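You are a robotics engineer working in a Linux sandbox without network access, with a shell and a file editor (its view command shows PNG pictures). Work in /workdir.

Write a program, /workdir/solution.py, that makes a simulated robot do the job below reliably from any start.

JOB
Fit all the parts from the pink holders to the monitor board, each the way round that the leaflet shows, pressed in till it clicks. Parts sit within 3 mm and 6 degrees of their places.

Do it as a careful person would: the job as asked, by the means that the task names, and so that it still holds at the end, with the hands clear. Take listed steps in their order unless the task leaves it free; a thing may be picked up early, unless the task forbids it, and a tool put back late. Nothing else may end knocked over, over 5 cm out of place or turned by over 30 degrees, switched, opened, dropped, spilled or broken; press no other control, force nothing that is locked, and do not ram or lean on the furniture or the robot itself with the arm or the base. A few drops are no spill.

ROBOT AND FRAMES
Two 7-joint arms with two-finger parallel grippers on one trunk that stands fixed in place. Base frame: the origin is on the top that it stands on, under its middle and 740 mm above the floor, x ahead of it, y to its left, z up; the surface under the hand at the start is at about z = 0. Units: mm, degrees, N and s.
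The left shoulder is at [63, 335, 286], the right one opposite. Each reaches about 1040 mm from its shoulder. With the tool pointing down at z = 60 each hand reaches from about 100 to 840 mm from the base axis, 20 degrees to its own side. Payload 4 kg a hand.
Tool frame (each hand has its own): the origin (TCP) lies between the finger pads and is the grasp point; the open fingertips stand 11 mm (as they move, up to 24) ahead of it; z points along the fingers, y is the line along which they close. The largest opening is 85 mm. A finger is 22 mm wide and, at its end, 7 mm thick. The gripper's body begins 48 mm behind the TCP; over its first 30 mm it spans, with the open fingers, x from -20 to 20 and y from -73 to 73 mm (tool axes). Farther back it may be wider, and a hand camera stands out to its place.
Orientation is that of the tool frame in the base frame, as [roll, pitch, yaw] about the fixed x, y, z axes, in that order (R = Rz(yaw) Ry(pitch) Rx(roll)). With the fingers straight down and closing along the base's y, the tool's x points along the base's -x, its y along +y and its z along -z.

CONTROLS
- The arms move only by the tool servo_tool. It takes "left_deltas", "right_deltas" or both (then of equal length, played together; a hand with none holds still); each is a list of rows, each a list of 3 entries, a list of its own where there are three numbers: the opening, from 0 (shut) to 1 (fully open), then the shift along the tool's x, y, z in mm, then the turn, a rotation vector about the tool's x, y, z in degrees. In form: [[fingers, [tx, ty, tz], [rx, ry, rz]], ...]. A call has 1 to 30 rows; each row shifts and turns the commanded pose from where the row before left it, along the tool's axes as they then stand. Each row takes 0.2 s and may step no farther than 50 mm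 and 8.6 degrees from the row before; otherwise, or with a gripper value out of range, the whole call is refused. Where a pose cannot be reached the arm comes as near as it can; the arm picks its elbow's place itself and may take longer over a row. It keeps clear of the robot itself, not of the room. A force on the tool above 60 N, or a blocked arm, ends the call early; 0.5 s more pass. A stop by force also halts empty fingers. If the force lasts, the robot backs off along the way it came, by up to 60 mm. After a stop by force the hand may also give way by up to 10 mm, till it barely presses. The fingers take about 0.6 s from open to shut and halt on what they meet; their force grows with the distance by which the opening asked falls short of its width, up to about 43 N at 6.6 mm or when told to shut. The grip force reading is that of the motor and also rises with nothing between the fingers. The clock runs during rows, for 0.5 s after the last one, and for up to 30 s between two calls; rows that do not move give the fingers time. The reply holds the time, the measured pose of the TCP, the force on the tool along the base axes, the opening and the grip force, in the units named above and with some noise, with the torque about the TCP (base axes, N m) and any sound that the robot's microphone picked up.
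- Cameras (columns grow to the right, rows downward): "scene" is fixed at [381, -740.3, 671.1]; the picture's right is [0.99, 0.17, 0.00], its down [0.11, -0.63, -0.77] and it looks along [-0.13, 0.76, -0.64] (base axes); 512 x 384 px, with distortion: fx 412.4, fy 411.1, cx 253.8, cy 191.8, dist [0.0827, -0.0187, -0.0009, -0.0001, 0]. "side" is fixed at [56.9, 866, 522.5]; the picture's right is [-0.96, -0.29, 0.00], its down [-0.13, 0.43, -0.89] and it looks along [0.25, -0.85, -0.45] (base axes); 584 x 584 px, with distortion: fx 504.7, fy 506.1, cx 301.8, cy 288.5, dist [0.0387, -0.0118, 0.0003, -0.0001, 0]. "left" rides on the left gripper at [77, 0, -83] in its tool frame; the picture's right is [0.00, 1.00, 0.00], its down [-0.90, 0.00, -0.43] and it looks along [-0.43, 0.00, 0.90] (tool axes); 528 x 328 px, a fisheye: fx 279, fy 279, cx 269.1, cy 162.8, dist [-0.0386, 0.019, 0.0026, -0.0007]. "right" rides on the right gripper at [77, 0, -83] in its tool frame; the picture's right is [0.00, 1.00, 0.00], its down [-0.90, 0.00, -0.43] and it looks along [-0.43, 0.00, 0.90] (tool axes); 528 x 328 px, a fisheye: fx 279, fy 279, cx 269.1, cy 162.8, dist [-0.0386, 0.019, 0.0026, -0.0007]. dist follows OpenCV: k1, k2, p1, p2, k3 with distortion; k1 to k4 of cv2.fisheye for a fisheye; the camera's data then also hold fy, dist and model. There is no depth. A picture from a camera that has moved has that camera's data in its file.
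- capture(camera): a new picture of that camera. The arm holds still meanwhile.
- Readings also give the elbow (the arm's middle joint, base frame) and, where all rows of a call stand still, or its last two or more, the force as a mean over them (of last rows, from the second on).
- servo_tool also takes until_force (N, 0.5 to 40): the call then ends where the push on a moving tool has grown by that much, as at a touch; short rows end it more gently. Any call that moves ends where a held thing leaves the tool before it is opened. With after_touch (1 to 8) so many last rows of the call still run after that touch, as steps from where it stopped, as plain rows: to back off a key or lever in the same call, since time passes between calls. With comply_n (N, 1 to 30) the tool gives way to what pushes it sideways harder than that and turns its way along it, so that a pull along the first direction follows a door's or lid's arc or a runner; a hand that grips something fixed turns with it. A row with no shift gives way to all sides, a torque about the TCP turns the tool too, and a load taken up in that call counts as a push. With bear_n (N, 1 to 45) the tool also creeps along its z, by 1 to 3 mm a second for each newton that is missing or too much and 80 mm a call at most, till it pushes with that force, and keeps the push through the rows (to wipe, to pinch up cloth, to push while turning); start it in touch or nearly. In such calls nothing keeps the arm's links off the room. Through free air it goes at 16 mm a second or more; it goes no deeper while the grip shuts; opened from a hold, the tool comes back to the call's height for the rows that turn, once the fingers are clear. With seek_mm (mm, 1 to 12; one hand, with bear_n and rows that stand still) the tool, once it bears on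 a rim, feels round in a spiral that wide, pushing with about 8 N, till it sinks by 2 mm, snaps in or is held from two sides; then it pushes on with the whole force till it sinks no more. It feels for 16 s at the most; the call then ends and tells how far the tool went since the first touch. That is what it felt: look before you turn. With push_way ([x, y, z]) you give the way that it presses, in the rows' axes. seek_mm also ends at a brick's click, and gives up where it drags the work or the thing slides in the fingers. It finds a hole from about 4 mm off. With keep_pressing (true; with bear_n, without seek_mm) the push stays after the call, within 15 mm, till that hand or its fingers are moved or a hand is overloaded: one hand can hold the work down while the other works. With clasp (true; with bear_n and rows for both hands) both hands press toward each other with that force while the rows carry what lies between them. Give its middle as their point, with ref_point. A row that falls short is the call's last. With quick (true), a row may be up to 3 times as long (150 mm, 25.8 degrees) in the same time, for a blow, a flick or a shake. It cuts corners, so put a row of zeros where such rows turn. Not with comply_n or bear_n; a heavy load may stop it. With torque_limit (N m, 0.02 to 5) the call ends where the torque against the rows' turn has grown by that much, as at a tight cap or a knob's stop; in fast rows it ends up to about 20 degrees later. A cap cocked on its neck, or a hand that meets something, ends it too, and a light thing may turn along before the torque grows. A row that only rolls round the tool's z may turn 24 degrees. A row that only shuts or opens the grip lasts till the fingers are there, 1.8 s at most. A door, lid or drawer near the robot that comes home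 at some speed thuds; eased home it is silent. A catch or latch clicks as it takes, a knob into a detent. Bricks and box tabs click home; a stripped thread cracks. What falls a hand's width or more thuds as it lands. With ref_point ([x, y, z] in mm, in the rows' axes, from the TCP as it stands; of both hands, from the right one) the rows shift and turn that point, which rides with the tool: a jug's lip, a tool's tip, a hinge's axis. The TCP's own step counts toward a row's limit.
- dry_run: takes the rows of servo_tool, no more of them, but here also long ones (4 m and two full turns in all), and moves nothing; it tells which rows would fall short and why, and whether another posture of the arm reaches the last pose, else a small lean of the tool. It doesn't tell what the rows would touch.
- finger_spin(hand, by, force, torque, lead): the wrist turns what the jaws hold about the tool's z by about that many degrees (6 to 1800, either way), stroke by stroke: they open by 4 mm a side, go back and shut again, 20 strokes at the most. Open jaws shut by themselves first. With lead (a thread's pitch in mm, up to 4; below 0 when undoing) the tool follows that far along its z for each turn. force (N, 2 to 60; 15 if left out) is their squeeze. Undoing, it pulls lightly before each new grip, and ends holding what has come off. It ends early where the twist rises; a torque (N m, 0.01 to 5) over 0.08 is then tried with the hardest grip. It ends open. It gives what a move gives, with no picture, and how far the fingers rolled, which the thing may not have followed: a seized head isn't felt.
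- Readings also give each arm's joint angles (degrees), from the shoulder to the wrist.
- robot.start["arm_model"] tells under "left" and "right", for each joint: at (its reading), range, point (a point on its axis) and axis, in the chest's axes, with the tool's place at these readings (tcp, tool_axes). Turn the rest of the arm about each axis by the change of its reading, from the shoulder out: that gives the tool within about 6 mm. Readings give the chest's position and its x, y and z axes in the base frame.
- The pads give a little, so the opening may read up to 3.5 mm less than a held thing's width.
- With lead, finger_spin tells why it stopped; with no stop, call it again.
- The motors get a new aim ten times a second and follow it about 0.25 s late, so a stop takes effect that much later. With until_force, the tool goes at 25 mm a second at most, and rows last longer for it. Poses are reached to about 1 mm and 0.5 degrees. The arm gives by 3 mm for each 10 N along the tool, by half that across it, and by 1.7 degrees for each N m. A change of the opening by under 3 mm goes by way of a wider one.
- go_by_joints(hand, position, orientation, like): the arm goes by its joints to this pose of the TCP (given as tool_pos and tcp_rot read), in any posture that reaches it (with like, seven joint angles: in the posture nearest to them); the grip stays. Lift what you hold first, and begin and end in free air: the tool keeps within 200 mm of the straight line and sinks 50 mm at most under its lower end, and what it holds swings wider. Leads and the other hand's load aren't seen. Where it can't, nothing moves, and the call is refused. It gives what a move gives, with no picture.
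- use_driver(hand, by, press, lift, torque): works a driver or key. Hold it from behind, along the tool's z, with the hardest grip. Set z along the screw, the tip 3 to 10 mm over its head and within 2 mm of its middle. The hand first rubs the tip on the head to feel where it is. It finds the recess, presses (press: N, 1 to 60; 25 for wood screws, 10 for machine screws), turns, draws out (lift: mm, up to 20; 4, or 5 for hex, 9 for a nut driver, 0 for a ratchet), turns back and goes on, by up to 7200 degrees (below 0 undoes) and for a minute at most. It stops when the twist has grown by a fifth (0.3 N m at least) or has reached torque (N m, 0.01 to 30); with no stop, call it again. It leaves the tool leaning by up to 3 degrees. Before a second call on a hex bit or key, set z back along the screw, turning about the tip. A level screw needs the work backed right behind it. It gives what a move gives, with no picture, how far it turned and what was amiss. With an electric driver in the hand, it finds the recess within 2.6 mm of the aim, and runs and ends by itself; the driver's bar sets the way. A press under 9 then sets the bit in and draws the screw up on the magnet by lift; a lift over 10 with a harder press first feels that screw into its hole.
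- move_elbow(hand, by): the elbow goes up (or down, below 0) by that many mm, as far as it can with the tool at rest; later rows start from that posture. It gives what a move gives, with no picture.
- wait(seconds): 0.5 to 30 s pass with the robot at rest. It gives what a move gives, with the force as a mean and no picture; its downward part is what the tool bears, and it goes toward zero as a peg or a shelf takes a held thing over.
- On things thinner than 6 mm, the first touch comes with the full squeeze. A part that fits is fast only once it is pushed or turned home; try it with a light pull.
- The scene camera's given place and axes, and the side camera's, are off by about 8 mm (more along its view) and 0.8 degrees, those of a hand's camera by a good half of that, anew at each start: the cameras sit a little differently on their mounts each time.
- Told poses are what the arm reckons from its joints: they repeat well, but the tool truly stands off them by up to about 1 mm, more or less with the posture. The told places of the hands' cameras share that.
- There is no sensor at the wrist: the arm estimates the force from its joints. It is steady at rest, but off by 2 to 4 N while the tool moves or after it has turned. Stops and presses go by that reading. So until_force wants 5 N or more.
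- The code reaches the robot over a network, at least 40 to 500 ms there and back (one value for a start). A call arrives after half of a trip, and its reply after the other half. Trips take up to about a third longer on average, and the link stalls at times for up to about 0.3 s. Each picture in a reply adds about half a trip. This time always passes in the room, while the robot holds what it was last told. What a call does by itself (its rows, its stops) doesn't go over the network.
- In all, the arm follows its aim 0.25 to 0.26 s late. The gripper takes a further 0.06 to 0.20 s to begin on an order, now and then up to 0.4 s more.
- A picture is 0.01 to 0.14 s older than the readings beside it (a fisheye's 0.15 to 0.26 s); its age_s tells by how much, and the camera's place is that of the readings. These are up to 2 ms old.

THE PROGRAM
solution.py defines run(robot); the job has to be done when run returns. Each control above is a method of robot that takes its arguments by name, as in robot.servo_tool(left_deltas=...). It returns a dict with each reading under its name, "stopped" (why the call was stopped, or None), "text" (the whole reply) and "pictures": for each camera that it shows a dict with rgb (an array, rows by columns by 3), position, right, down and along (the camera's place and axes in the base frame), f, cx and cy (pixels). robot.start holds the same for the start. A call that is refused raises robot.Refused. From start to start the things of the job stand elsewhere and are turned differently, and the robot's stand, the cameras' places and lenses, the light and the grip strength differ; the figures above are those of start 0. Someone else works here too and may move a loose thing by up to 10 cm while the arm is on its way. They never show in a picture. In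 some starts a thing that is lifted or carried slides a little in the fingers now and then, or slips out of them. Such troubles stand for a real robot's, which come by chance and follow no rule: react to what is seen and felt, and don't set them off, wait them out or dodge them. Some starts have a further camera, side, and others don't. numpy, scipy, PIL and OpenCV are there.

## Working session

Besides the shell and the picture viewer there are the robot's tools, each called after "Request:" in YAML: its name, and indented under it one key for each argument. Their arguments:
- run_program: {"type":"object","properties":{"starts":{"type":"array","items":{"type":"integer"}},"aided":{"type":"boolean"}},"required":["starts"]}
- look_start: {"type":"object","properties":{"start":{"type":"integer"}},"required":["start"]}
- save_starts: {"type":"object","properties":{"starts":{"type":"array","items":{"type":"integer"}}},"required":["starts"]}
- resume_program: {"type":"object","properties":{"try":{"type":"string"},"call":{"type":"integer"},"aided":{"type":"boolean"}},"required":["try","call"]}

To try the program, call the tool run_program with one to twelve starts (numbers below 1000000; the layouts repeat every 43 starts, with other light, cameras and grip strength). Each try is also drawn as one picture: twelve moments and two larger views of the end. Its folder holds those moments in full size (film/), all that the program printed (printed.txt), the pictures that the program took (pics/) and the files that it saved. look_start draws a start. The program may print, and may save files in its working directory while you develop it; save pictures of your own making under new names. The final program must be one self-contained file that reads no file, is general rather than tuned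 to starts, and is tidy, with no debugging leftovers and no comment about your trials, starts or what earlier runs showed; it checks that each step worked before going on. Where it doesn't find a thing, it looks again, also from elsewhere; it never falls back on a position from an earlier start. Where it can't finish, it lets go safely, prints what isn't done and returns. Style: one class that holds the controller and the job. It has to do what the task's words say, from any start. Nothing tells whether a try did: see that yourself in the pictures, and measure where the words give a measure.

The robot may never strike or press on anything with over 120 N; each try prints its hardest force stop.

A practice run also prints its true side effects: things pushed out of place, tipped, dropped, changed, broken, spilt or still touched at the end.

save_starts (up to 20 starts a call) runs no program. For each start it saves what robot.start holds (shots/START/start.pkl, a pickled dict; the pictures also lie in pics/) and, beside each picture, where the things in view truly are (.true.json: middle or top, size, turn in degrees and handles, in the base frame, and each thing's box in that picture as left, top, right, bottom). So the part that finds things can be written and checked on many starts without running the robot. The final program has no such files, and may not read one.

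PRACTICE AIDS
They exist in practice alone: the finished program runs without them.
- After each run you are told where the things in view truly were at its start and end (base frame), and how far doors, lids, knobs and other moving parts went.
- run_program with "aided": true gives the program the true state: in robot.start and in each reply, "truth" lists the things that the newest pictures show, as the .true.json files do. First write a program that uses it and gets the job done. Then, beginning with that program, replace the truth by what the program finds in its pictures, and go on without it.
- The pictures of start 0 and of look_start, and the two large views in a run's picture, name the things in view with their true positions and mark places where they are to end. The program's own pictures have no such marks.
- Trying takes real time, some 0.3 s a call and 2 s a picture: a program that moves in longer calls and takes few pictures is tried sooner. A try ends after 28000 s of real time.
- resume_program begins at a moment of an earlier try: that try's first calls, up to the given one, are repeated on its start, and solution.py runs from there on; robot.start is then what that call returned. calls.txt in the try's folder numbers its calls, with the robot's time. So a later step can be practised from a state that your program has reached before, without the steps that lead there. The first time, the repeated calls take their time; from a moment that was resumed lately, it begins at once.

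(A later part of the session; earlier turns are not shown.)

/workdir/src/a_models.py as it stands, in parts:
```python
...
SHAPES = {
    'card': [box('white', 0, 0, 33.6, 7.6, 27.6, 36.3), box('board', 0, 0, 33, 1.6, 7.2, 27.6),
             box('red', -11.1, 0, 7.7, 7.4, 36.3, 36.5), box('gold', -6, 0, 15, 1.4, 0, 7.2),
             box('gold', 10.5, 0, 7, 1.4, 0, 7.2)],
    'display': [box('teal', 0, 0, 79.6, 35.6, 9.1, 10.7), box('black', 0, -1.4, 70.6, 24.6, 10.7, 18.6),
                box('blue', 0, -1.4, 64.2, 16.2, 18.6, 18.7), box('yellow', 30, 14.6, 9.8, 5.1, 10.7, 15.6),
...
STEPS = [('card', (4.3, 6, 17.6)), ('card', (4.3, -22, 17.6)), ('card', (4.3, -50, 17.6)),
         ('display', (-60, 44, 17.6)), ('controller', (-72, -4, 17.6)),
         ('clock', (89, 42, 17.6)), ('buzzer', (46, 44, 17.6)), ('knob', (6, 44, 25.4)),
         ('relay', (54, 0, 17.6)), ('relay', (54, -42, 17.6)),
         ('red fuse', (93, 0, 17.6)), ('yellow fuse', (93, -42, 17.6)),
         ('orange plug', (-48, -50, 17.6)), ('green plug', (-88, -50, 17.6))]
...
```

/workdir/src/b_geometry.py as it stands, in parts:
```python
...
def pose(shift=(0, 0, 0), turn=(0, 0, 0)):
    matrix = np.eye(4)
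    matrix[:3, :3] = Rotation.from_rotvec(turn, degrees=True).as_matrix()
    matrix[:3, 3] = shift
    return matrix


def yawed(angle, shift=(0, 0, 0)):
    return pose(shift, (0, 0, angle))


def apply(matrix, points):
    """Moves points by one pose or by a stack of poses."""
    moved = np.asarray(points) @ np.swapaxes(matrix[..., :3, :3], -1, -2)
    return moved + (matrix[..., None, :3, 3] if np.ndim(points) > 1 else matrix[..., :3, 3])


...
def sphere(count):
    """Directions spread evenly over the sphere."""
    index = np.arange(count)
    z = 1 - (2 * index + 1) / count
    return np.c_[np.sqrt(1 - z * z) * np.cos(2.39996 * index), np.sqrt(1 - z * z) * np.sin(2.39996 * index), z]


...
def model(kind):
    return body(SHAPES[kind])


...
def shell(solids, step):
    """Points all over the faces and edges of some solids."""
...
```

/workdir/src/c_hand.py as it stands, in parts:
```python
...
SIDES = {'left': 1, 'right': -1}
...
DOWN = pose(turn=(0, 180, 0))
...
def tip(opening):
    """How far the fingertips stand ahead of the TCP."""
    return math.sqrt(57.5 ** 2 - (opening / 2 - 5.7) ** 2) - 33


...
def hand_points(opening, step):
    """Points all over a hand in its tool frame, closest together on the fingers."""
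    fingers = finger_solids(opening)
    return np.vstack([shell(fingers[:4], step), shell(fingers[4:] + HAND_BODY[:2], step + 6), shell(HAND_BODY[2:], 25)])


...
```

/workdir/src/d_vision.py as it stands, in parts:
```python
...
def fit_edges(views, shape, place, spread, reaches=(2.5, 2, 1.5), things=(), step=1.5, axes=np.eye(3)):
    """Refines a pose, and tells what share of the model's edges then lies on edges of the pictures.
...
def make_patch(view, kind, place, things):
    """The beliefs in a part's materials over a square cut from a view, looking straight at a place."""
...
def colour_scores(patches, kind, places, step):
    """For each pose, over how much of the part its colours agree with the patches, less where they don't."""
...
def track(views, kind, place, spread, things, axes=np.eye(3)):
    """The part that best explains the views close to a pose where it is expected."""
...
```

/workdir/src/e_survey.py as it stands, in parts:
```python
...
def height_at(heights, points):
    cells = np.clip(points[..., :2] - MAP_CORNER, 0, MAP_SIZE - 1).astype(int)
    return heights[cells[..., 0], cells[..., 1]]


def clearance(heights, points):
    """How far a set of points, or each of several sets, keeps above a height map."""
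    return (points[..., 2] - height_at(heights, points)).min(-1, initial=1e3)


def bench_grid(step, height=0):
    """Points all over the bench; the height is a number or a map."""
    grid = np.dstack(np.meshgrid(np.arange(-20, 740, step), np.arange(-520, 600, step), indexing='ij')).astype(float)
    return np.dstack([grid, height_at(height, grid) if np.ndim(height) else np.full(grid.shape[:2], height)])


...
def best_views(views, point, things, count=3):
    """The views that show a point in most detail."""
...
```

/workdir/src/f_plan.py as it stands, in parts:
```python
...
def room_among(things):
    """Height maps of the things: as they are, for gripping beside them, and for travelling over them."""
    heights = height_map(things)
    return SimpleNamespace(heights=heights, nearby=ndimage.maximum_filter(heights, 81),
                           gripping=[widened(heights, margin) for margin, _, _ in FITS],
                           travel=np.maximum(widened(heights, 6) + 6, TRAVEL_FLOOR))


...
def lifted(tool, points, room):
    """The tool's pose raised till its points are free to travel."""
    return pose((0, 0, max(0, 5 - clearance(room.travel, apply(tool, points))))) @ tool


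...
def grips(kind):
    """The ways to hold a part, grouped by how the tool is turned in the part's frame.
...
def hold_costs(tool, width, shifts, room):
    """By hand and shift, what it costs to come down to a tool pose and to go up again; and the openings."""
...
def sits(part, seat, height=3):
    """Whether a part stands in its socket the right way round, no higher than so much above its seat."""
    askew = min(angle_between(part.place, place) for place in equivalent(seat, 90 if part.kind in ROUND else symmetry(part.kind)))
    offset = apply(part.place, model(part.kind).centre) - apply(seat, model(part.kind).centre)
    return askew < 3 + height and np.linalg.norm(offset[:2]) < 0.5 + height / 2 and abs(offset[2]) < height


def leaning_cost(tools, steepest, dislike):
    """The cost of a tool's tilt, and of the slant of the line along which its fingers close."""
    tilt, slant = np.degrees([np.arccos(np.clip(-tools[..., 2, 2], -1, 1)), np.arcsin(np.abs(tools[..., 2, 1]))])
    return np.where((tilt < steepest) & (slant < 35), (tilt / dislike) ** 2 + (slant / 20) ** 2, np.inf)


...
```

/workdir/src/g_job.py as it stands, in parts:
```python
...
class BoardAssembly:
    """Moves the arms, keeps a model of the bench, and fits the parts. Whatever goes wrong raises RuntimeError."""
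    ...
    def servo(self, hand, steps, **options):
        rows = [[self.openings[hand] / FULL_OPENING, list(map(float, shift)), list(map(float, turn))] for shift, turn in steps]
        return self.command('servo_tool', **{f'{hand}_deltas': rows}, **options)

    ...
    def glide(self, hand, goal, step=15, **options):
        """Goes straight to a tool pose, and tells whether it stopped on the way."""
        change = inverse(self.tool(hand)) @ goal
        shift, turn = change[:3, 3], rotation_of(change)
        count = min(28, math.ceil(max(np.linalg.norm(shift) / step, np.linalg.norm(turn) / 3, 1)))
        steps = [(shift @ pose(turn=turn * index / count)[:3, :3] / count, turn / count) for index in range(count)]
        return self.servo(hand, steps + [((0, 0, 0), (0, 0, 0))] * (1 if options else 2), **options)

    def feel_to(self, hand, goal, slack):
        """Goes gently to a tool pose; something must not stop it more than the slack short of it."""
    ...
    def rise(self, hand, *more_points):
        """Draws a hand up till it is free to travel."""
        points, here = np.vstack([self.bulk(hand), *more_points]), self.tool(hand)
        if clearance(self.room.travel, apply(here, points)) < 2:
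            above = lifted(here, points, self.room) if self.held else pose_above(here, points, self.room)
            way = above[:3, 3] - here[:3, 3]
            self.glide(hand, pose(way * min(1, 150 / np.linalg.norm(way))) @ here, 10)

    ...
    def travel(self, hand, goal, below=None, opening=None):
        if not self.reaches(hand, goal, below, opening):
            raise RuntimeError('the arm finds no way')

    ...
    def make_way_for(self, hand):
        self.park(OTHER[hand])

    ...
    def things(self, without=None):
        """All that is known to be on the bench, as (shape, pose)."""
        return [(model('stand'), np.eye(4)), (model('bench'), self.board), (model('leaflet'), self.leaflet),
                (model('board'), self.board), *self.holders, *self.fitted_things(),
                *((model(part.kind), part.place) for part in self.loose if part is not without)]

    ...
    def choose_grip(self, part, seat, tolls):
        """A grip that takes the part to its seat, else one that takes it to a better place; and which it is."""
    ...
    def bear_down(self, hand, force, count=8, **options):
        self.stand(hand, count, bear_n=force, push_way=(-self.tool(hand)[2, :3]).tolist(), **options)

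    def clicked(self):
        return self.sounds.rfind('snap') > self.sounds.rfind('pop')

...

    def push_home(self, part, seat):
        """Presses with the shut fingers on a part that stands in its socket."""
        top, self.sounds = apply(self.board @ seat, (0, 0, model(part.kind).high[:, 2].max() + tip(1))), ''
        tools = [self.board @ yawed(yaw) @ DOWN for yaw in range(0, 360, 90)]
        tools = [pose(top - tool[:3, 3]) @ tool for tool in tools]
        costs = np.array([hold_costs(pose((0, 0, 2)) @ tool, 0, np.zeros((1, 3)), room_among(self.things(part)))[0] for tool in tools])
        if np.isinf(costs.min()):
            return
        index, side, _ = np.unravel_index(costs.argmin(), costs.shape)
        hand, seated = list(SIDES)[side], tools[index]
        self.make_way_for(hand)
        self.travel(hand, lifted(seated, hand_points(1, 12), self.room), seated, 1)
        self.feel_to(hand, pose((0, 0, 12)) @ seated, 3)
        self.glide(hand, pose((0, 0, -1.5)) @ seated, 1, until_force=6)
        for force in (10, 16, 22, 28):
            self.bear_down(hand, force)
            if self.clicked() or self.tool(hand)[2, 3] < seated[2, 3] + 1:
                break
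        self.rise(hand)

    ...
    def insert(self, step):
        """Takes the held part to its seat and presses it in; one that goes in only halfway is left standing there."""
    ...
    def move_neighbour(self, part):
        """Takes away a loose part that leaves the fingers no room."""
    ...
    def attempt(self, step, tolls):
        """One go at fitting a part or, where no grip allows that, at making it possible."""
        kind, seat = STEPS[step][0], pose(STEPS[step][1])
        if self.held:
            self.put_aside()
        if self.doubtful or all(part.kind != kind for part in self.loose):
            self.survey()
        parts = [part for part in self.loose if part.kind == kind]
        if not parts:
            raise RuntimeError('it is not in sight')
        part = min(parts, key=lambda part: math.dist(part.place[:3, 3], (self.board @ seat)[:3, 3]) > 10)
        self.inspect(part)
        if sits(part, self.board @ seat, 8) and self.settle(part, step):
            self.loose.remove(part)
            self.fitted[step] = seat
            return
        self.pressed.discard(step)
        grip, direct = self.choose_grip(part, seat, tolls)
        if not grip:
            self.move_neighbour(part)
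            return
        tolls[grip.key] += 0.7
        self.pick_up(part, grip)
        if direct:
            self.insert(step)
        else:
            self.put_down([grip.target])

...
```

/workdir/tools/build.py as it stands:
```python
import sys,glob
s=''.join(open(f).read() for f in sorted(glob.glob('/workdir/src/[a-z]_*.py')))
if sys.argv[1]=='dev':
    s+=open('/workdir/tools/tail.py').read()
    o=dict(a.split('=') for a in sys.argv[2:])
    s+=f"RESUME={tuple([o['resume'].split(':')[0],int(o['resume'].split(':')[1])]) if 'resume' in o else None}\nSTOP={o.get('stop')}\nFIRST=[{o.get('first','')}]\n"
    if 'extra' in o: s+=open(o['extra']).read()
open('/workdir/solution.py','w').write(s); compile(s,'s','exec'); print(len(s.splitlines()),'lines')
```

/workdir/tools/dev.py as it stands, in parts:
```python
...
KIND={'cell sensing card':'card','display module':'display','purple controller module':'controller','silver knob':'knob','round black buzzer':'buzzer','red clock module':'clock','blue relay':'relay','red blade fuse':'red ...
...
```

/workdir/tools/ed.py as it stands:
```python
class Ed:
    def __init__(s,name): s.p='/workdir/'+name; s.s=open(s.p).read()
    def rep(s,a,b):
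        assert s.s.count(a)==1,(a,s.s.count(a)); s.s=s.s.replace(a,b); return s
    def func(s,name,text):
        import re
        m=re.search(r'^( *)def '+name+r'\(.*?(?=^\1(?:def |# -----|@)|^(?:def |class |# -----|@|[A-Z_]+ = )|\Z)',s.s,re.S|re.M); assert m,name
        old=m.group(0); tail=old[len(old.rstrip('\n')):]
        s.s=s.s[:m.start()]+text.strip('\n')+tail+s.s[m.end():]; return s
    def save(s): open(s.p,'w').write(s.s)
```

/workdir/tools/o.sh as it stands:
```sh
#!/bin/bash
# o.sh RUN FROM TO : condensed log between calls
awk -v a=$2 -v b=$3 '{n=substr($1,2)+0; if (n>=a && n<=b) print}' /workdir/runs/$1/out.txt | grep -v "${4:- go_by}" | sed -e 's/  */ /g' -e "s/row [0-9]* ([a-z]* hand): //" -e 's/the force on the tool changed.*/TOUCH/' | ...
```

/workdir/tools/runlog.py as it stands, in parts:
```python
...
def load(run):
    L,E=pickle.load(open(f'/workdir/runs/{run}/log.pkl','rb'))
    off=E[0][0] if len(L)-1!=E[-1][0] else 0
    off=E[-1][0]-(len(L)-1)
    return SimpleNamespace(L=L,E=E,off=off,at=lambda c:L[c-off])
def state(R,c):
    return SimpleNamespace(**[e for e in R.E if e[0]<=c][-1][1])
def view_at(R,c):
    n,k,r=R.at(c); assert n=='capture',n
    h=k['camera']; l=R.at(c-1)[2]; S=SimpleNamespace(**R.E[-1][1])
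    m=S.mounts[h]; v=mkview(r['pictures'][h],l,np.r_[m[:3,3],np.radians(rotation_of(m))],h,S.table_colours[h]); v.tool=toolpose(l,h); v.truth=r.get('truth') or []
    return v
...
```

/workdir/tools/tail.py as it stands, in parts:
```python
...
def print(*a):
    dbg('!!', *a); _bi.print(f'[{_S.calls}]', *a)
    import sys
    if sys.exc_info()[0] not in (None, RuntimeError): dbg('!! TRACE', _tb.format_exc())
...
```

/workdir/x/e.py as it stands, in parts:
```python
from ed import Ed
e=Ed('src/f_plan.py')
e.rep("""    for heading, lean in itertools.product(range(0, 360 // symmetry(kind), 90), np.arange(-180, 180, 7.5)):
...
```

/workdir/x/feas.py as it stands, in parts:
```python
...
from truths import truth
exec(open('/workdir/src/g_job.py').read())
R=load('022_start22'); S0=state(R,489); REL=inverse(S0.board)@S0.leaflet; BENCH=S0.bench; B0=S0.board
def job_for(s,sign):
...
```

View /workdir/view/m.png

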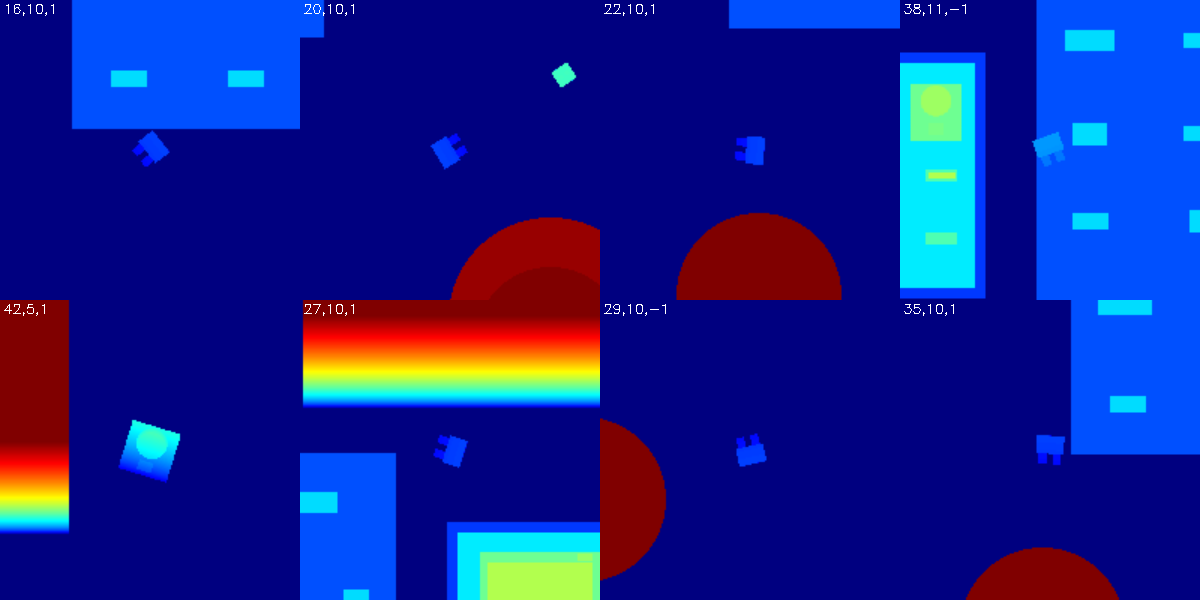

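```bash
cd /workdir; cat > x/ed3.py <<'E'
from ed import Ed
e=Ed('src/f_plan.py')
e.rep("np.arcsin(np.abs(tools[..., 2, 1]))","np.arcsin(np.minimum(1, np.abs(tools[..., 2, 1])))")
e.s+='''

def plan_touch(point, way, leans, room):
    """The hand and the tool pose at which the shut fingertips best bear on a point and can go a way on; or None."""
    best, least = None, np.inf
    for yaw, lean in itertools.product(range(0, 360, 30), leans):
        turn = yawed(yaw) @ pose(turn=(0, lean, 0)) @ DOWN
        tool = pose(point) @ turn @ pose((11 * np.sign(round(turn[2, 0], 3)), 0, -tip(1)))
        costs = np.max([hold_costs(pose(share * way + (0, 0, 1)) @ tool, 0, np.zeros((1, 3)), room)[0][:, 0]
                        for share in (0, 0.5, 1)], 0) + leaning_cost(tool, 70, 40)
        if costs.min() < least:
            best, least = (list(SIDES)[costs.argmin()], tool), costs.min()
    return best


def ways_to_drag(part, bench, room, random):
    """The level shifts along which a part can slide, those that lead to most room first."""
    points = apply(part.place, shell(SHAPES[part.kind], 3))
    ways = np.array([apply(yawed(yaw), (length, 0, 0)) for yaw in range(0, 360, 20) for length in (20, 45)])
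    around = points.mean(0) + ways[:, None] + sphere(600) * 90
    cells = np.clip((around[..., :2] - bench_grid(2.5)[0, 0, :2]) / 2.5, 0, np.subtract(bench.shape, 1)).astype(int)
    hindrance = np.sqrt(np.minimum(height_at(room.heights, around), 100)) + 10 * ~bench[cells[..., 0], cells[..., 1]]
    crowding = (hindrance / (10 + 90 * np.linalg.norm(sphere(600)[:, :2], axis=1)) ** 2).sum(1)
    return [way for way in ways[np.argsort(crowding * random.uniform(1, 1.1, len(ways)))]
            if clearance(room.heights, points + np.linspace(0.3, 1, 8)[:, None, None] * way).min() > -1.5]
'''
e.save()
e=Ed('src/g_job.py')
e.func('push_home','''
    def touch(self, hand, tool, above):
        """Brings the shut fingertips down, from so far above, to where a tool pose has them on something."""
        self.make_way_for(hand)
        self.travel(hand, lifted(tool, hand_points(1, 12), self.room), tool, 1)
        self.feel_to(hand, pose((0, 0, above)) @ tool, 3)
        self.glide(hand, pose((0, 0, -2.5)) @ tool, 1, until_force=5)

    def push_home(self, part, seat):
        """Presses with the shut fingers on a part that stands in its socket."""
        top, self.sounds = apply(self.board @ seat, (0, 0, model(part.kind).high[:, 2].max())), ''
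        plan = plan_touch(top, np.zeros(3), (0,), room_among(self.things(part)))
        if plan:
            hand, seated = plan
            self.touch(hand, seated, 12)
            for force in (10, 16, 22, 28):
                self.bear_down(hand, force)
                if self.clicked() or self.tool(hand)[2, 3] < seated[2, 3] + 1:
                    break
            self.rise(hand)

    def drag(self, part):
        """Draws a part into the open under the shut fingertips, and tells whether there was a way to."""
        room, points = room_among(self.things(part)), apply(part.place, shell(SHAPES[part.kind], 2))
        top = points[points[:, 2] > points[:, 2].max() - 1].mean(0)
        for way in ways_to_drag(part, self.bench, room, self.random)[:8]:
            plan = plan_touch(top, way, (0, 20, -20, 40, -40), room)
            if plan:
                hand, tool = plan
                self.touch(hand, tool, 8)
                self.servo(hand, [(way @ tool[:3, :3] / 15, (0, 0, 0))] * 15, bear_n=5, push_way=(-tool[2, :3]).tolist())
                part.place, part.quality = pose(way) @ part.place, 0
                self.room = room_among(self.things())
                self.rise(hand)
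                return True
        return False
''')
e.rep("""            self.move_neighbour(part)
            return""","""            if not self.drag(part):
                self.move_neighbour(part)
            return""")
e.save()
E
tools/py x/ed3.py
cat > x/force_drag.py <<'E'
_cg = BoardAssembly.choose_grip
_n = {}
def _forced(self, part, seat, tolls):
    _n[part.kind] = _n.get(part.kind, 0) + 1
    if _n[part.kind] <= 1: return None, False
    return _cg(self, part, seat, tolls)
BoardAssembly.choose_grip = _forced
E
cat > x/fdrag.py <<'E'
import sys; sys.path.insert(0,'/workdir/x')
from feas import *
for a in sys.argv[1:]:
    s,step,sign=map(int,a.split(',')); j=job_for(s,sign); kind=STEPS[step][0]
    for i in range(step):
        j.loose.remove([p for p in j.loose if p.kind==STEPS[i][0]][0]); j.fitted[i]=pose(STEPS[i][1])
    part=[p for p in j.loose if p.kind==kind][0]; t0=time.time()
    room, points = room_among(j.things(part)), apply(part.place, shell(SHAPES[part.kind], 2))
    top = points[points[:, 2] > points[:, 2].max() - 1].mean(0)
    W=ways_to_drag(part, j.bench, room, j.random)
    for i,way in enumerate(W[:8]):
        plan = plan_touch(top, way, (0, 20, -20, 40, -40), room)
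        if plan:
            part.place=pose(way)@part.place; g,d=j.choose_grip(part,pose(STEPS[step][1]),np.zeros((2,len(grips(kind)))))
            print(a,len(W),i,way,plan[0],plan[1][:3,2],g and g.cost,d,'%.0fs'%(time.time()-t0)); break
    else: print(a,len(W),'none')
E
tools/py x/fdrag.py 16,10,1 20,10,1 22,10,1 38,11,-1 42,5,1 27,10,1 29,10,-1 35,10,1 2>&1 | grep -v -i warn; python3 tools/build.py dev resume=022_start22:489 extra=x/force_drag.py
```

```text
16,10,1 18 0 [-22.5   38.97   0.  ] right [-0.3   0.17 -0.94] 7.2276024208248675 True 2s
20,10,1 36 0 [ 7.81 44.32  0.  ] right [-0. -0. -1.] 3.1501358599683713 False 3s
22,10,1 33 0 [42.29 15.39  0.  ] right [-0.3   0.17 -0.94] 7.1851912431302924 True 1s
38,11,-1 18 0 [42.29 15.39  0.  ] right [ 0.  0. -1.] 2.835240483949957 False 6s
42,5,1 32 0 [ 22.5  -38.97   0.  ] right [ 0.  0. -1.] 2.491941561609213 True 1s
27,10,1 22 0 [-42.29  15.39   0.  ] left [ 0.  0. -1.] 2.544177736046664 False 4s
29,10,-1 36 0 [-22.5  -38.97   0.  ] right [-0.  0. -1.] 7.405561309735926 True 2s
35,10,1 22 0 [22.5  38.97  0.  ] right [-0.17  0.3  -0.94] 7.208633404219535 True 2s
1973 lines
```

Request:
resume_program:
  try: "022_start22"
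  call: 489
  aided: true

```text
start 22: the program ran to its end; ended at 1902 s after 363 calls; force stops 0; side effects: none; picture: runs/023_start22/film.png
truly, at the start (base frame, mm): cell sensing card middle [336.0, 316.0, 26.0], turned -92.0 degrees; cell sensing card middle [445.0, -217.0, 26.0], turned 90.0 degrees; cell sensing card middle [383.0, -217.0, 26.0], turned -90.0 degrees; purple controller module middle [206.0, 402.0, 9.0], turned 82.0 degrees; display module middle [452.0, 402.0, 10.0], turned 180.0 degrees; red clock module middle [206.0, 39.0, 8.0], turned 26.0 degrees; round black buzzer middle [480.0, 256.0, 16.0], turned -68.0 degrees; silver knob middle [371.0, -93.0, 11.0], turned 169.0 degrees; blue relay middle [332.0, 435.0, 17.0], turned -165.0 degrees; blue relay middle [622.0, -190.0, 17.0], turned -55.0 degrees; red blade fuse middle [157.0, 338.0, 2.0], turned -6.0 degrees; yellow blade fuse middle [467.0, -288.0, 2.0], turned -61.0 degrees; green terminal plug middle [311.0, -83.0, 6.0], turned -176.0 degrees; orange terminal plug middle [473.0, 121.0, 12.0], turned -156.0 degrees; monitor main board middle [355.0, 55.0, 19.0], turned -90.0 degrees; pink parts holder middle [355.0, -177.0, 8.0], turned -90.0 degrees
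truly, at the end (base frame, mm): cell sensing card middle [305.0, 51.0, 36.0], turned -90.0 degrees; cell sensing card middle [361.0, 51.0, 36.0], turned -90.0 degrees; cell sensing card middle [333.0, 52.0, 36.0], turned -90.0 degrees; purple controller module middle [351.0, 127.0, 27.0], turned -90.0 degrees; display module middle [399.0, 115.0, 28.0], turned -90.0 degrees; red clock module middle [397.0, -35.0, 27.0], turned -90.0 degrees; round black buzzer middle [399.0, 9.0, 29.0], turned 90.0 degrees; silver knob middle [399.0, 49.0, 34.0], turned 170.0 degrees; blue relay middle [313.0, 1.0, 34.0], turned -90.0 degrees; blue relay middle [355.0, 1.0, 34.0], turned -89.0 degrees; red blade fuse middle [355.0, -38.0, 28.0], turned -90.0 degrees; yellow blade fuse middle [467.0, -288.0, 2.0], turned -61.0 degrees; green terminal plug middle [311.0, -83.0, 6.0], turned -176.0 degrees; orange terminal plug middle [473.0, 121.0, 12.0], turned -156.0 degrees; yellow banana plug middle [215.0, -466.0, 7.0], turned -90.0 degrees; red banana plug middle [255.0, -436.0, 7.0], turned -90.0 degrees
truly, parts that move: door lever turns from 0 (shut) to 40 (open) degrees: -0 at the start, -0 to -0 on the way, -0 at the end
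[531] red fuse: the fingers missed it
[544] red fuse: it is not where it was
[623] red fuse: it is not where it was
[655] red fuse: it is not in sight
[687] red fuse: it is not in sight
[719] red fuse: it is not in sight
[752] red fuse: it is not in sight
[785] red fuse: it is not in sight
[818] red fuse: it is not in sight
[851] red fuse: it is not in sight
[852] Not fitted: red fuse, yellow fuse, orange plug, green plug.
```

```bash
cd /workdir; tools/o.sh 023_start22 489 660 | grep -v "wait" | head -120
```

```text
[489] ===== 10 red fuse real 1824 s
[491] servo r t 1116.8 [179.8, -600.2, 319.9] F [-1.7, -1.9, -2.1] op 85.0 0.1 [-2.09, -2.14, -1.86] 
[501] fit_part red fuse q 0.79 e 0.57 [156.6 338.8 2. ] yaw -6.8 tilt 90 | err [-0.4 0.8 0. ] yaw -6.0 tilt 88 0.5s
[502] servo r t 1139.4 [218.4, 355.7, 91.1] F [-1.6, -1.1, -1.2] op 85.0 0.0 [-1.79, -1.13, -1.25] 
[503] servo r t 1141.7 [218.4, 355.7, 90.9] F [-1.6, -1.0, -1.5] op 0.0 20.8 [-1.65, -1.11, -1.25] 
[505] servo r {'until_force': 7} t 1152.0 [154.0, 336.3, 38.5] F [1.0, 0.5, 0.0] op 0.0 21.4 
[506] servo r {'until_force': 5} t 1155.1 [154.8, 336.7, 31.1] F [-0.4, 1.2, 3.6] op 0.0 21.4 
[507] servo r {'bear_n': 5, 'push_way': [0.34, -0.0, 0.94]} t 1158.8 [189.2, 365.2, 31.4] F [-1.3, -0.3, 5.3] op 0.0 15.9 
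[508] servo r t 1161.5 [190.4, 364.1, 88.9] F [0.5, 0.9, -0.2] op 0.0 21.1 [0.65, 1.09, -0.06] 
[508] ===== 10 red fuse real 1915 s
[509] servo r t 1163.8 [190.4, 364.7, 92.9] F [0.2, 1.2, -0.5] op 0.0 21.1 [0.24, 1.06, -0.38] 
[510] servo r t 1166.1 [190.4, 364.7, 93.0] F [0.3, 0.9, -0.5] op 84.7 0.0 [0.24, 0.95, -0.43] 
[520] fit_part red fuse q 1.12 e 0.61 [191.4 366. 2. ] yaw 173.7 tilt 90 | err [-1.6 1. 0. ] yaw -6.0 tilt 88 0.2s
[520] spot_part red fuse q 1.12 e 0.61 [191.4 366. 2. ] yaw 173.7 tilt 90 | err [-1.6 1. 0. ] yaw -6.0 tilt 88 0.5s
[520] choose_grip direct False left cost 6.0 w 18 lean -127.5 tilts 38 38 open 33.0 tip [-0. -5.7 23.3] to [464.8 425.7 2. ] 1.7s
[523] servo l t 1198.3 [180.5, 600.0, 319.8] F [-0.2, -2.8, 0.2] op 33.6 0.0 [-0.07, -2.87, 0.26] 
[526] track red fuse q 1.16 e 0.66 [193.1 364.8 2. ] yaw 173.6 tilt 90 | err [ 0.1 -0.2 0. ] yaw -6.0 tilt 88 moved [-1.9 -0. 1.1] [ 0. 0.1 -0. ] 0.0s
[527] servo l {'until_force': 7} t 1208.2 [193.2, 365.8, 57.4] F [1.1, -0.9, 0.0] op 33.6 0.0 
[528] servo l {'until_force': 7} t 1210.8 [193.2, 365.8, 27.0] F [-0.3, -0.9, 1.3] op 33.6 0.1 
[529] servo l {'until_force': 5} t 1212.9 [193.7, 365.8, 25.2] F [0.6, 0.3, 0.7] op 33.6 0.0 TOUCH
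[530] servo l t 1214.8 [193.1, 365.4, 25.7] F [1.2, 0.2, 3.5] op 15.7 0.2 [0.05, 0.45, 2.35] 
[531] servo l t 1216.8 [193.3, 366.0, 25.3] F [1.5, -0.3, 0.5] op 32.9 0.1 [1.56, -0.08, 1.32] 
[531] !! red fuse: the fingers missed it
[531] ===== 10 red fuse real 2000 s
[532] servo l t 1220.2 [193.3, 366.1, 91.4] F [0.9, 1.3, -0.6] op 32.9 0.1 [0.81, 1.36, -0.3] 
[533] servo l t 1222.5 [193.4, 366.1, 92.2] F [0.8, 1.6, -0.7] op 85.0 0.1 [0.77, 1.5, -0.56] 
[544] fit_part red fuse q -0.30 e 0.00 [187.8 350.3 9.6] yaw 124.5 tilt 75 | err [-79.2 -60.7 7.6] yaw -5.0 tilt 88 0.2s
[544] !! red fuse: it is not where it was
[544] ===== 10 red fuse real 2033 s
[575] refit_board [355.3 55.2 -0.5] [-0.46, -0.07, 0.01] 0.6s
[575] fit_part green plug q 1.24 e 0.62 [311. -82.3 6.1] yaw 4.9 tilt 91 | err [-0. 0.7 0.1] yaw -176.0 tilt 90 1.0s
[575] spot_part green plug q 1.24 e 0.62 [311. -82.3 6.1] yaw 4.9 tilt 91 | err [-0. 0.7 0.1] yaw -176.0 tilt 90 3.0s
[575] fit_part orange plug q 0.83 e 0.56 [472.7 120.7 11.3] yaw 25.2 tilt 0 | err [-0.3 -0.3 -0.7] yaw -156.0 tilt 0 0.4s
[575] spot_part orange plug q 0.83 e 0.56 [472.7 120.7 11.3] yaw 25.2 tilt 0 | err [-0.3 -0.3 -0.7] yaw -156.0 tilt 0 2.2s
[575] fit_part red fuse q 0.87 e 0.66 [267.3 411.2 2. ] yaw 174.7 tilt 90 | err [0.3 0.2 0. ] yaw -5.0 tilt 88 0.3s
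[575] spot_part red fuse q 0.87 e 0.66 [267.3 411.2 2. ] yaw 174.7 tilt 90 | err [0.3 0.2 0. ] yaw -5.0 tilt 88 1.6s
[575] fit_part yellow fuse q 1.20 e 0.74 [ 467. -287.8 2. ] yaw 118.4 tilt 90 | err [ 0. 0.2 -0. ] yaw -61.0 tilt 88 0.2s
[575] spot_part yellow fuse q 1.20 e 0.74 [ 467. -287.8 2. ] yaw 118.4 tilt 90 | err [ 0. 0.2 -0. ] yaw -61.0 tilt 88 1.6s
[575] survey leaflet [516.9 68.7] holders [array([365.3, 273.4]), array([ 354.3, -175.7])] parts 4 112.2s
[586] fit_part red fuse q 0.90 e 0.65 [268. 410.9 2. ] yaw 175.0 tilt 90 | err [ 1. -0.1 -0. ] yaw -5.0 tilt 88 0.3s
[586] choose_grip direct True right cost 7.6 w 18 lean -30.0 tilts 60 30 open 27.0 tip [-0. -8.3 9.6] to [355.3 -37.8 17.6] 0.6s
[588] servo r t 1344.4 [179.9, -599.2, 319.5] F [1.6, 1.1, 1.3] op 27.3 0.0 [1.55, 1.16, 1.29] 
[592] track red fuse q 1.22 e 0.63 [266.6 412.2 2. ] yaw 175.2 tilt 90 | err [-0.4 1.2 -0. ] yaw -5.0 tilt 88 moved [ 1.5 0. -1.2] [ 0. -0.1 -0. ] 0.0s
[593] servo r {'until_force': 7} t 1359.0 [263.4, 390.8, 52.1] F [-0.9, 0.5, 0.0] op 27.3 0.1 
[594] servo r {'until_force': 7} t 1361.0 [265.0, 391.5, 22.9] F [1.1, -0.2, 0.9] op 27.3 0.1 
[595] servo r {'until_force': 5} t 1363.2 [265.3, 391.4, 21.9] F [-0.4, 0.3, 0.9] op 27.3 0.0 TOUCH
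[596] servo r t 1365.1 [265.7, 391.3, 22.1] F [-0.4, 0.3, 0.4] op 19.2 10.0 [-0.12, 0.24, 0.66] 
[597] servo r t 1367.8 [265.3, 391.4, 88.6] F [0.1, 0.1, 0.2] op 19.2 9.8 [-0.19, 0.25, 0.33] 
[601] track red fuse q 0.52 e 0.57 [355.6 -39.3 76. ] yaw 90.1 tilt 7 | err [-0.4 -0.3 0. ] yaw -90.0 tilt 3 moved [-1.2 -0.3 -0.1] [6.4 0.5 0.1] 0.1s
[601] refit_board [355.5 55. 0. ] [0.07, -0.06, -0.1] 0.1s
[602] servo r {'until_force': 7} t 1380.0 [372.8, -37.6, 63.0] F [0.3, 0.4, 0.3] op 19.2 10.1 
[603] servo r t 1381.9 [372.8, -37.7, 63.0] F [0.2, 0.3, 0.5] op 19.2 26.2 [0.31, 0.28, 0.5] 
[605] track red fuse q 0.67 e 0.43 [355.6 -37.7 39.8] yaw 89.9 tilt 0 | err [-0.4 0.3 -0.2] yaw -90.0 tilt 4 moved [-0. -0. 0.] [ 0.2 0.1 -0.1] 0.1s
[605] refit_board [355.9 55.3 0.7] [0.13, 0.05, -0.22] 0.1s
[606] servo r t 1384.9 [373.1, -37.3, 60.1] F [-0.1, 0.3, 0.2] op 19.2 26.0 [-0.01, 0.36, 0.31] 
[606] seated [372.8 -37.8 50.9] off [0.3 0.5 9.2] [-0. -0.1 0.2]
[607] servo r {'until_force': 6} t 1387.1 [373.3, -37.8, 57.4] F [-0.1, -0.3, 1.3] op 19.2 25.6 TOUCH
[608] servo r {'bear_n': 9, 'push_way': [0.4, 0.02, 0.92]} t 1389.4 [373.7, -37.5, 57.0] F [-0.1, -0.4, 8.4] op 19.2 26.0 [-0.15, -0.69, 7.99] 
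[609] servo r {'bear_n': 11, 'push_way': [0.4, 0.02, 0.92], 'seek_mm': 3} t 1397.9 [372.6, -37.5, 51.1] F [0.8, 0.0, -1.6] op 19.2 25.9 [0.72, -0.55, 8.24] [-1.2, 0.0, -5.9] HEARD snap it sank and bea
[609] press True off [-0.2 0.3 0.2] 55.9s
[610] servo r t 1399.8 [372.4, -37.5, 51.9] F [0.8, -0.5, -0.1] op 23.1 0.1 [0.81, -0.34, -0.47] 
[611] servo r t 1402.1 [372.5, -37.7, 94.1] F [-0.1, 0.1, -0.5] op 23.1 0.0 [-0.23, 0.09, -0.39] 
[613] refit_board [355.5 55.3 0. ] [-0.01, -0.11, -0.21] 0.1s
[613] track red fuse q 0.66 e 0.44 [352.7 -37.8 27.1] yaw 86.9 tilt 2 | err [-2.3 0.2 -0.9] yaw -90.0 tilt 0 moved [-0.1 2.4 -0. ] [ 1.5 -1.1 -2.9] 0.0s
[613] ===== 10 red fuse real 2371 s
[614] servo r t 1407.2 [372.4, -37.7, 94.0] F [0.2, -0.1, -0.6] op 85.0 0.0 [0.18, -0.09, -0.67] 
[623] refit_board [354.6 55.4 -0.6] [0.26, -0.33, 0.06] 0.3s
[623] fit_part red fuse q 0.53 e 0.50 [354.5 -37.3 29.1] yaw -90.5 tilt 5 | err [-0.5 0.7 1.1] yaw -90.0 tilt 0 0.6s
[623] !! red fuse: it is not where it was
[623] ===== 10 red fuse real 2393 s
[655] refit_board [355.7 55. 0.5] [-0.83, 0.49, -0.06] 0.5s
[655] fit_part green plug q 1.18 e 0.59 [310.8 -82.9 7.8] yaw 2.9 tilt 99 | err [-0.2 0.1 1.8] yaw -176.0 tilt 90 0.9s
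[655] spot_part green plug q 1.18 e 0.59 [310.8 -82.9 7.8] yaw 2.9 tilt 99 | err [-0.2 0.1 1.8] yaw -176.0 tilt 90 2.0s
[655] fit_part orange plug q 0.72 e 0.51 [473.2 120.6 11.3] yaw -156.8 tilt 0 | err [ 0.2 -0.4 -0.7] yaw -156.0 tilt 0 0.3s
[655] spot_part orange plug q 0.72 e 0.51 [473.2 120.6 11.3] yaw -156.8 tilt 0 | err [ 0.2 -0.4 -0.7] yaw -156.0 tilt 0 1.5s
[655] fit_part red fuse q 0.26 e 0.17 [749.4 464.9 2. ] yaw -56.9 tilt 90 | err [394.4 502.9 -26. ] yaw -90.0 tilt 0 0.1s
[655] fit_part red fuse q 0.07 e 0.00 [ 757.8 -175. 2. ] yaw -95.7 tilt 90 | err [ 402.8 -137. -26. ] yaw -90.0 tilt 0 0.2s
[655] fit_part red fuse q 0.23 e 0.13 [ 746.5 -378.3 2. ] yaw 29.1 tilt 90 | err [ 391.5 -340.3 -26. ] yaw -90.0 tilt 0 0.1s
[655] fit_part red fuse q 0.09 e 0.00 [ 752.4 -238. 2. ] yaw 95.1 tilt 90 | err [ 397.4 -200. -26. ] yaw -90.0 tilt 0 0.2s
[655] fit_part red fuse q 0.15 e 0.08 [ 746.2 -278.2 2. ] yaw -105.8 tilt 90 | err [ 391.2 -240.2 -26. ] yaw -90.0 tilt 0 0.2s
[655] spot_part red fuse none 1.9s
[655] fit_part yellow fuse q 1.09 e 0.67 [ 467.4 -287.5 2. ] yaw -62.4 tilt 90 | err [ 0.4 0.5 -0. ] yaw -61.0 tilt 88 0.2s
[655] spot_part yellow fuse q 1.09 e 0.67 [ 467.4 -287.5 2. ] yaw -62.4 tilt 90 | err [ 0.4 0.5 -0. ] yaw -61.0 tilt 88 1.4s
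[655] survey leaflet [517.2 68.5] holders [array([365.6, 274. ]), array([ 354.3, -176.1])] parts 3 97.0s
[655] !! red fuse: it is not in sight
[655] ===== 10 red fuse real 2490 s
```

```bash
cd /workdir; cat > x/seat1.py <<'E'
from runlog import *
import collections
rows=[]
for run in sys.argv[1:]:
    R=load(run); caps=[c for c in range(R.off+2,R.off+len(R.L)) if R.at(c)[0]=='capture']
    for c in caps:
        try: S=state(R,c)
        except IndexError: continue
        if S.board is None or S.held: continue
        v=view_at(R,c); B=S.board
        if math.dist(v.pose[:3,3],B[:3,3])>330: continue
        F=S.fitted if isinstance(S.fitted,dict) else dict(enumerate(b for a,b in S.fitted))
        ft=lambda w:[(model(STEPS[i][0]),B@s) for i,s in F.items() if i!=w]
        B2,share=fit_edges([v],model('board'),B,(5,5,1,.3,.3,3),(6,4,2.5,1.5),ft(-1),2.5)
        if share<.3: continue
        B=B2
        for i,(kind,seat) in enumerate(STEPS):
            P=B@F.get(i,pose(seat)); X=apply(P,model(kind).centre); oth=[(model('board'),B),*ft(i)]
            if not best_views([v],X,oth): continue
            there=any(KIND.get(t['name'])==kind and math.dist(t['centre'],X)<6 for t in v.truth)
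            if there!=(i in F): continue
            if np.random.rand()>.5: continue
            s=track([v],kind,P,(1,1,2,2,2,2),oth)
            rows.append((kind,there,s.quality,s.edges,sits(s,P,2.7),math.dist(X,v.pose[:3,3]),run,c,i))
pickle.dump(rows,open(f'x/seat_{sys.argv[1]}.pkl','wb'))
E
export OMP_NUM_THREADS=1; (tools/py x/seat1.py 022_start5 022_start22 020_start0 &  tools/py x/seat1.py 022_start29 022_start26 020_start11; wait); cat > x/seat2.py <<'E'
from dev import *
rows=sum((pickle.load(open(f,'rb')) for f in glob.glob('x/seat_0*.pkl')),[])
for kind in dict(STEPS):
    for there in (True,False):
        a=np.array([r[2:5] for r in rows if r[0]==kind and r[1]==there],float)
        if len(a): print(f'{kind:12}',there,len(a),'q',np.percentile(a[:,0],[0,5,50,95,100]),'e',np.percentile(a[:,1],[0,5,50,95,100]),'sits %.2f'%a[:,2].mean())
E
tools/py x/seat2.py
```

```text
card         True 166 q [0.5  0.65 0.78 0.91 0.98] e [0.43 0.5  0.63 0.72 0.79] sits 0.95
card         False 4 q [0.08 0.09 0.11 0.14 0.15] e [0.2  0.21 0.34 0.4  0.4 ] sits 0.00
display      True 46 q [0.67 0.74 1.06 1.26 1.37] e [0.47 0.53 0.73 0.81 0.83] sits 0.76
display      False 7 q [-0.11 -0.1  -0.    0.11  0.13] e [0.18 0.18 0.3  0.34 0.35] sits 0.57
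controller   True 40 q [0.61 0.86 1.1  1.34 1.41] e [0.44 0.52 0.63 0.68 0.69] sits 0.72
controller   False 8 q [-0.5  -0.41 -0.22  0.04  0.08] e [0.09 0.11 0.2  0.34 0.38] sits 0.25
clock        True 56 q [0.85 0.9  1.13 1.38 1.41] e [0.59 0.62 0.7  0.77 0.82] sits 0.86
clock        False 6 q [-0.37 -0.37 -0.13  0.16  0.17] e [0.07 0.08 0.18 0.34 0.36] sits 0.33
buzzer       True 36 q [0.61 0.86 1.09 1.2  1.25] e [0.33 0.48 0.63 0.71 0.77] sits 0.89
buzzer       False 14 q [-0.7  -0.63 -0.32  0.12  0.14] e [0.15 0.18 0.26 0.32 0.34] sits 0.07
knob         True 43 q [0.63 0.64 0.86 0.99 1.06] e [0.36 0.45 0.58 0.69 0.74] sits 1.00
knob         False 12 q [-0.29 -0.24 -0.    0.2   0.2 ] e [0.   0.1  0.24 0.33 0.34] sits 0.08
relay        True 77 q [0.8  0.94 1.19 1.43 1.53] e [0.46 0.57 0.68 0.79 0.83] sits 0.95
relay        False 44 q [-0.88 -0.76 -0.55  0.01  0.22] e [0.12 0.16 0.26 0.38 0.39] sits 0.23
red fuse     True 41 q [0.43 0.49 0.57 0.84 0.87] e [0.37 0.39 0.52 0.62 0.63] sits 0.93
red fuse     False 22 q [0.08 0.14 0.31 0.41 0.5 ] e [0.15 0.27 0.38 0.49 0.51] sits 0.18
yellow fuse  True 19 q [0.45 0.47 0.63 0.87 0.88] e [0.38 0.39 0.51 0.69 0.69] sits 0.79
yellow fuse  False 31 q [0.13 0.17 0.38 0.54 0.62] e [0.14 0.2  0.44 0.55 0.56] sits 0.16
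orange plug  True 22 q [0.54 0.59 0.8  0.98 1.  ] e [0.47 0.48 0.64 0.71 0.73] sits 0.86
orange plug  False 42 q [-0.11 -0.1   0.14  0.36  0.47] e [0.   0.28 0.43 0.54 0.57] sits 0.00
green plug   True 19 q [0.55 0.56 0.69 0.82 0.92] e [0.46 0.47 0.53 0.67 0.69] sits 0.95
green plug   False 44 q [-0.21 -0.13  0.13  0.36  0.4 ] e [0.2  0.24 0.35 0.48 0.51] sits 0.09
```

```bash
cd /workdir; cat > x/ed4.py <<'E'
from ed import Ed
Ed('x/seat1.py').rep("run,c,i))","run,c,i,colour_scores([make_patch(v,kind,X,oth)],kind,P[None],1.2)[0],sits(s,P,5)))").rep("            if np.random.rand()>.5: continue\n","").save()
E
tools/py x/ed4.py; export OMP_NUM_THREADS=1; (tools/py x/seat1.py 022_start5 022_start22 020_start0 &  tools/py x/seat1.py 022_start29 022_start26 020_start11; wait); cat > x/seat2.py <<'E'
from dev import *
rows=sum((pickle.load(open(f,'rb')) for f in glob.glob('x/seat_0*.pkl')),[])
for kind in dict(STEPS):
    for there in (True,False):
        a=np.array([r[9:11] for r in rows if r[0]==kind and r[1]==there],float)
        if len(a): print(f'{kind:12}',there,len(a),'c',np.percentile(a[:,0],[0,5,50,95,100]),'sits %.2f'%a[:,1].mean())
E
tools/py x/seat2.py
```

```text
card         True 323 c [-0.12 -0.05  0.08  0.13  0.19] sits 0.98
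card         False 9 c [-0.48 -0.46 -0.36 -0.28 -0.27] sits 0.22
display      True 105 c [0.05 0.09 0.24 0.45 0.57] sits 1.00
display      False 10 c [-0.79 -0.67 -0.43 -0.22 -0.19] sits 0.50
controller   True 96 c [0.02 0.17 0.42 0.61 0.67] sits 0.99
controller   False 13 c [-1.15 -0.97 -0.6  -0.49 -0.44] sits 0.23
clock        True 99 c [0.07 0.1  0.32 0.53 0.57] sits 0.99
clock        False 11 c [-0.9  -0.86 -0.7  -0.33 -0.29] sits 0.27
buzzer       True 78 c [-0.11 -0.01  0.37  0.47  0.51] sits 0.91
buzzer       False 22 c [-1.02 -0.95 -0.75 -0.55 -0.42] sits 0.18
knob         True 79 c [-0.22  0.06  0.17  0.27  0.29] sits 1.00
knob         False 25 c [-0.66 -0.59 -0.51 -0.34 -0.3 ] sits 0.16
relay        True 152 c [0.09 0.2  0.4  0.6  0.67] sits 0.99
relay        False 77 c [-1.21 -1.16 -1.01 -0.59 -0.3 ] sits 0.27
red fuse     True 72 c [-0.08 -0.07  0.03  0.19  0.21] sits 0.94
red fuse     False 41 c [-0.45 -0.41 -0.29 -0.09 -0.08] sits 0.22
yellow fuse  True 50 c [-0.06 -0.05  0.01  0.17  0.2 ] sits 0.84
yellow fuse  False 56 c [-0.61 -0.46 -0.26 -0.08 -0.04] sits 0.20
orange plug  True 52 c [-0.05 -0.02  0.09  0.21  0.28] sits 0.96
orange plug  False 76 c [-0.89 -0.84 -0.69 -0.31 -0.27] sits 0.03
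green plug   True 34 c [-0.13 -0.08  0.02  0.11  0.14] sits 1.00
green plug   False 66 c [-0.85 -0.72 -0.57 -0.27 -0.1 ] sits 0.06
```

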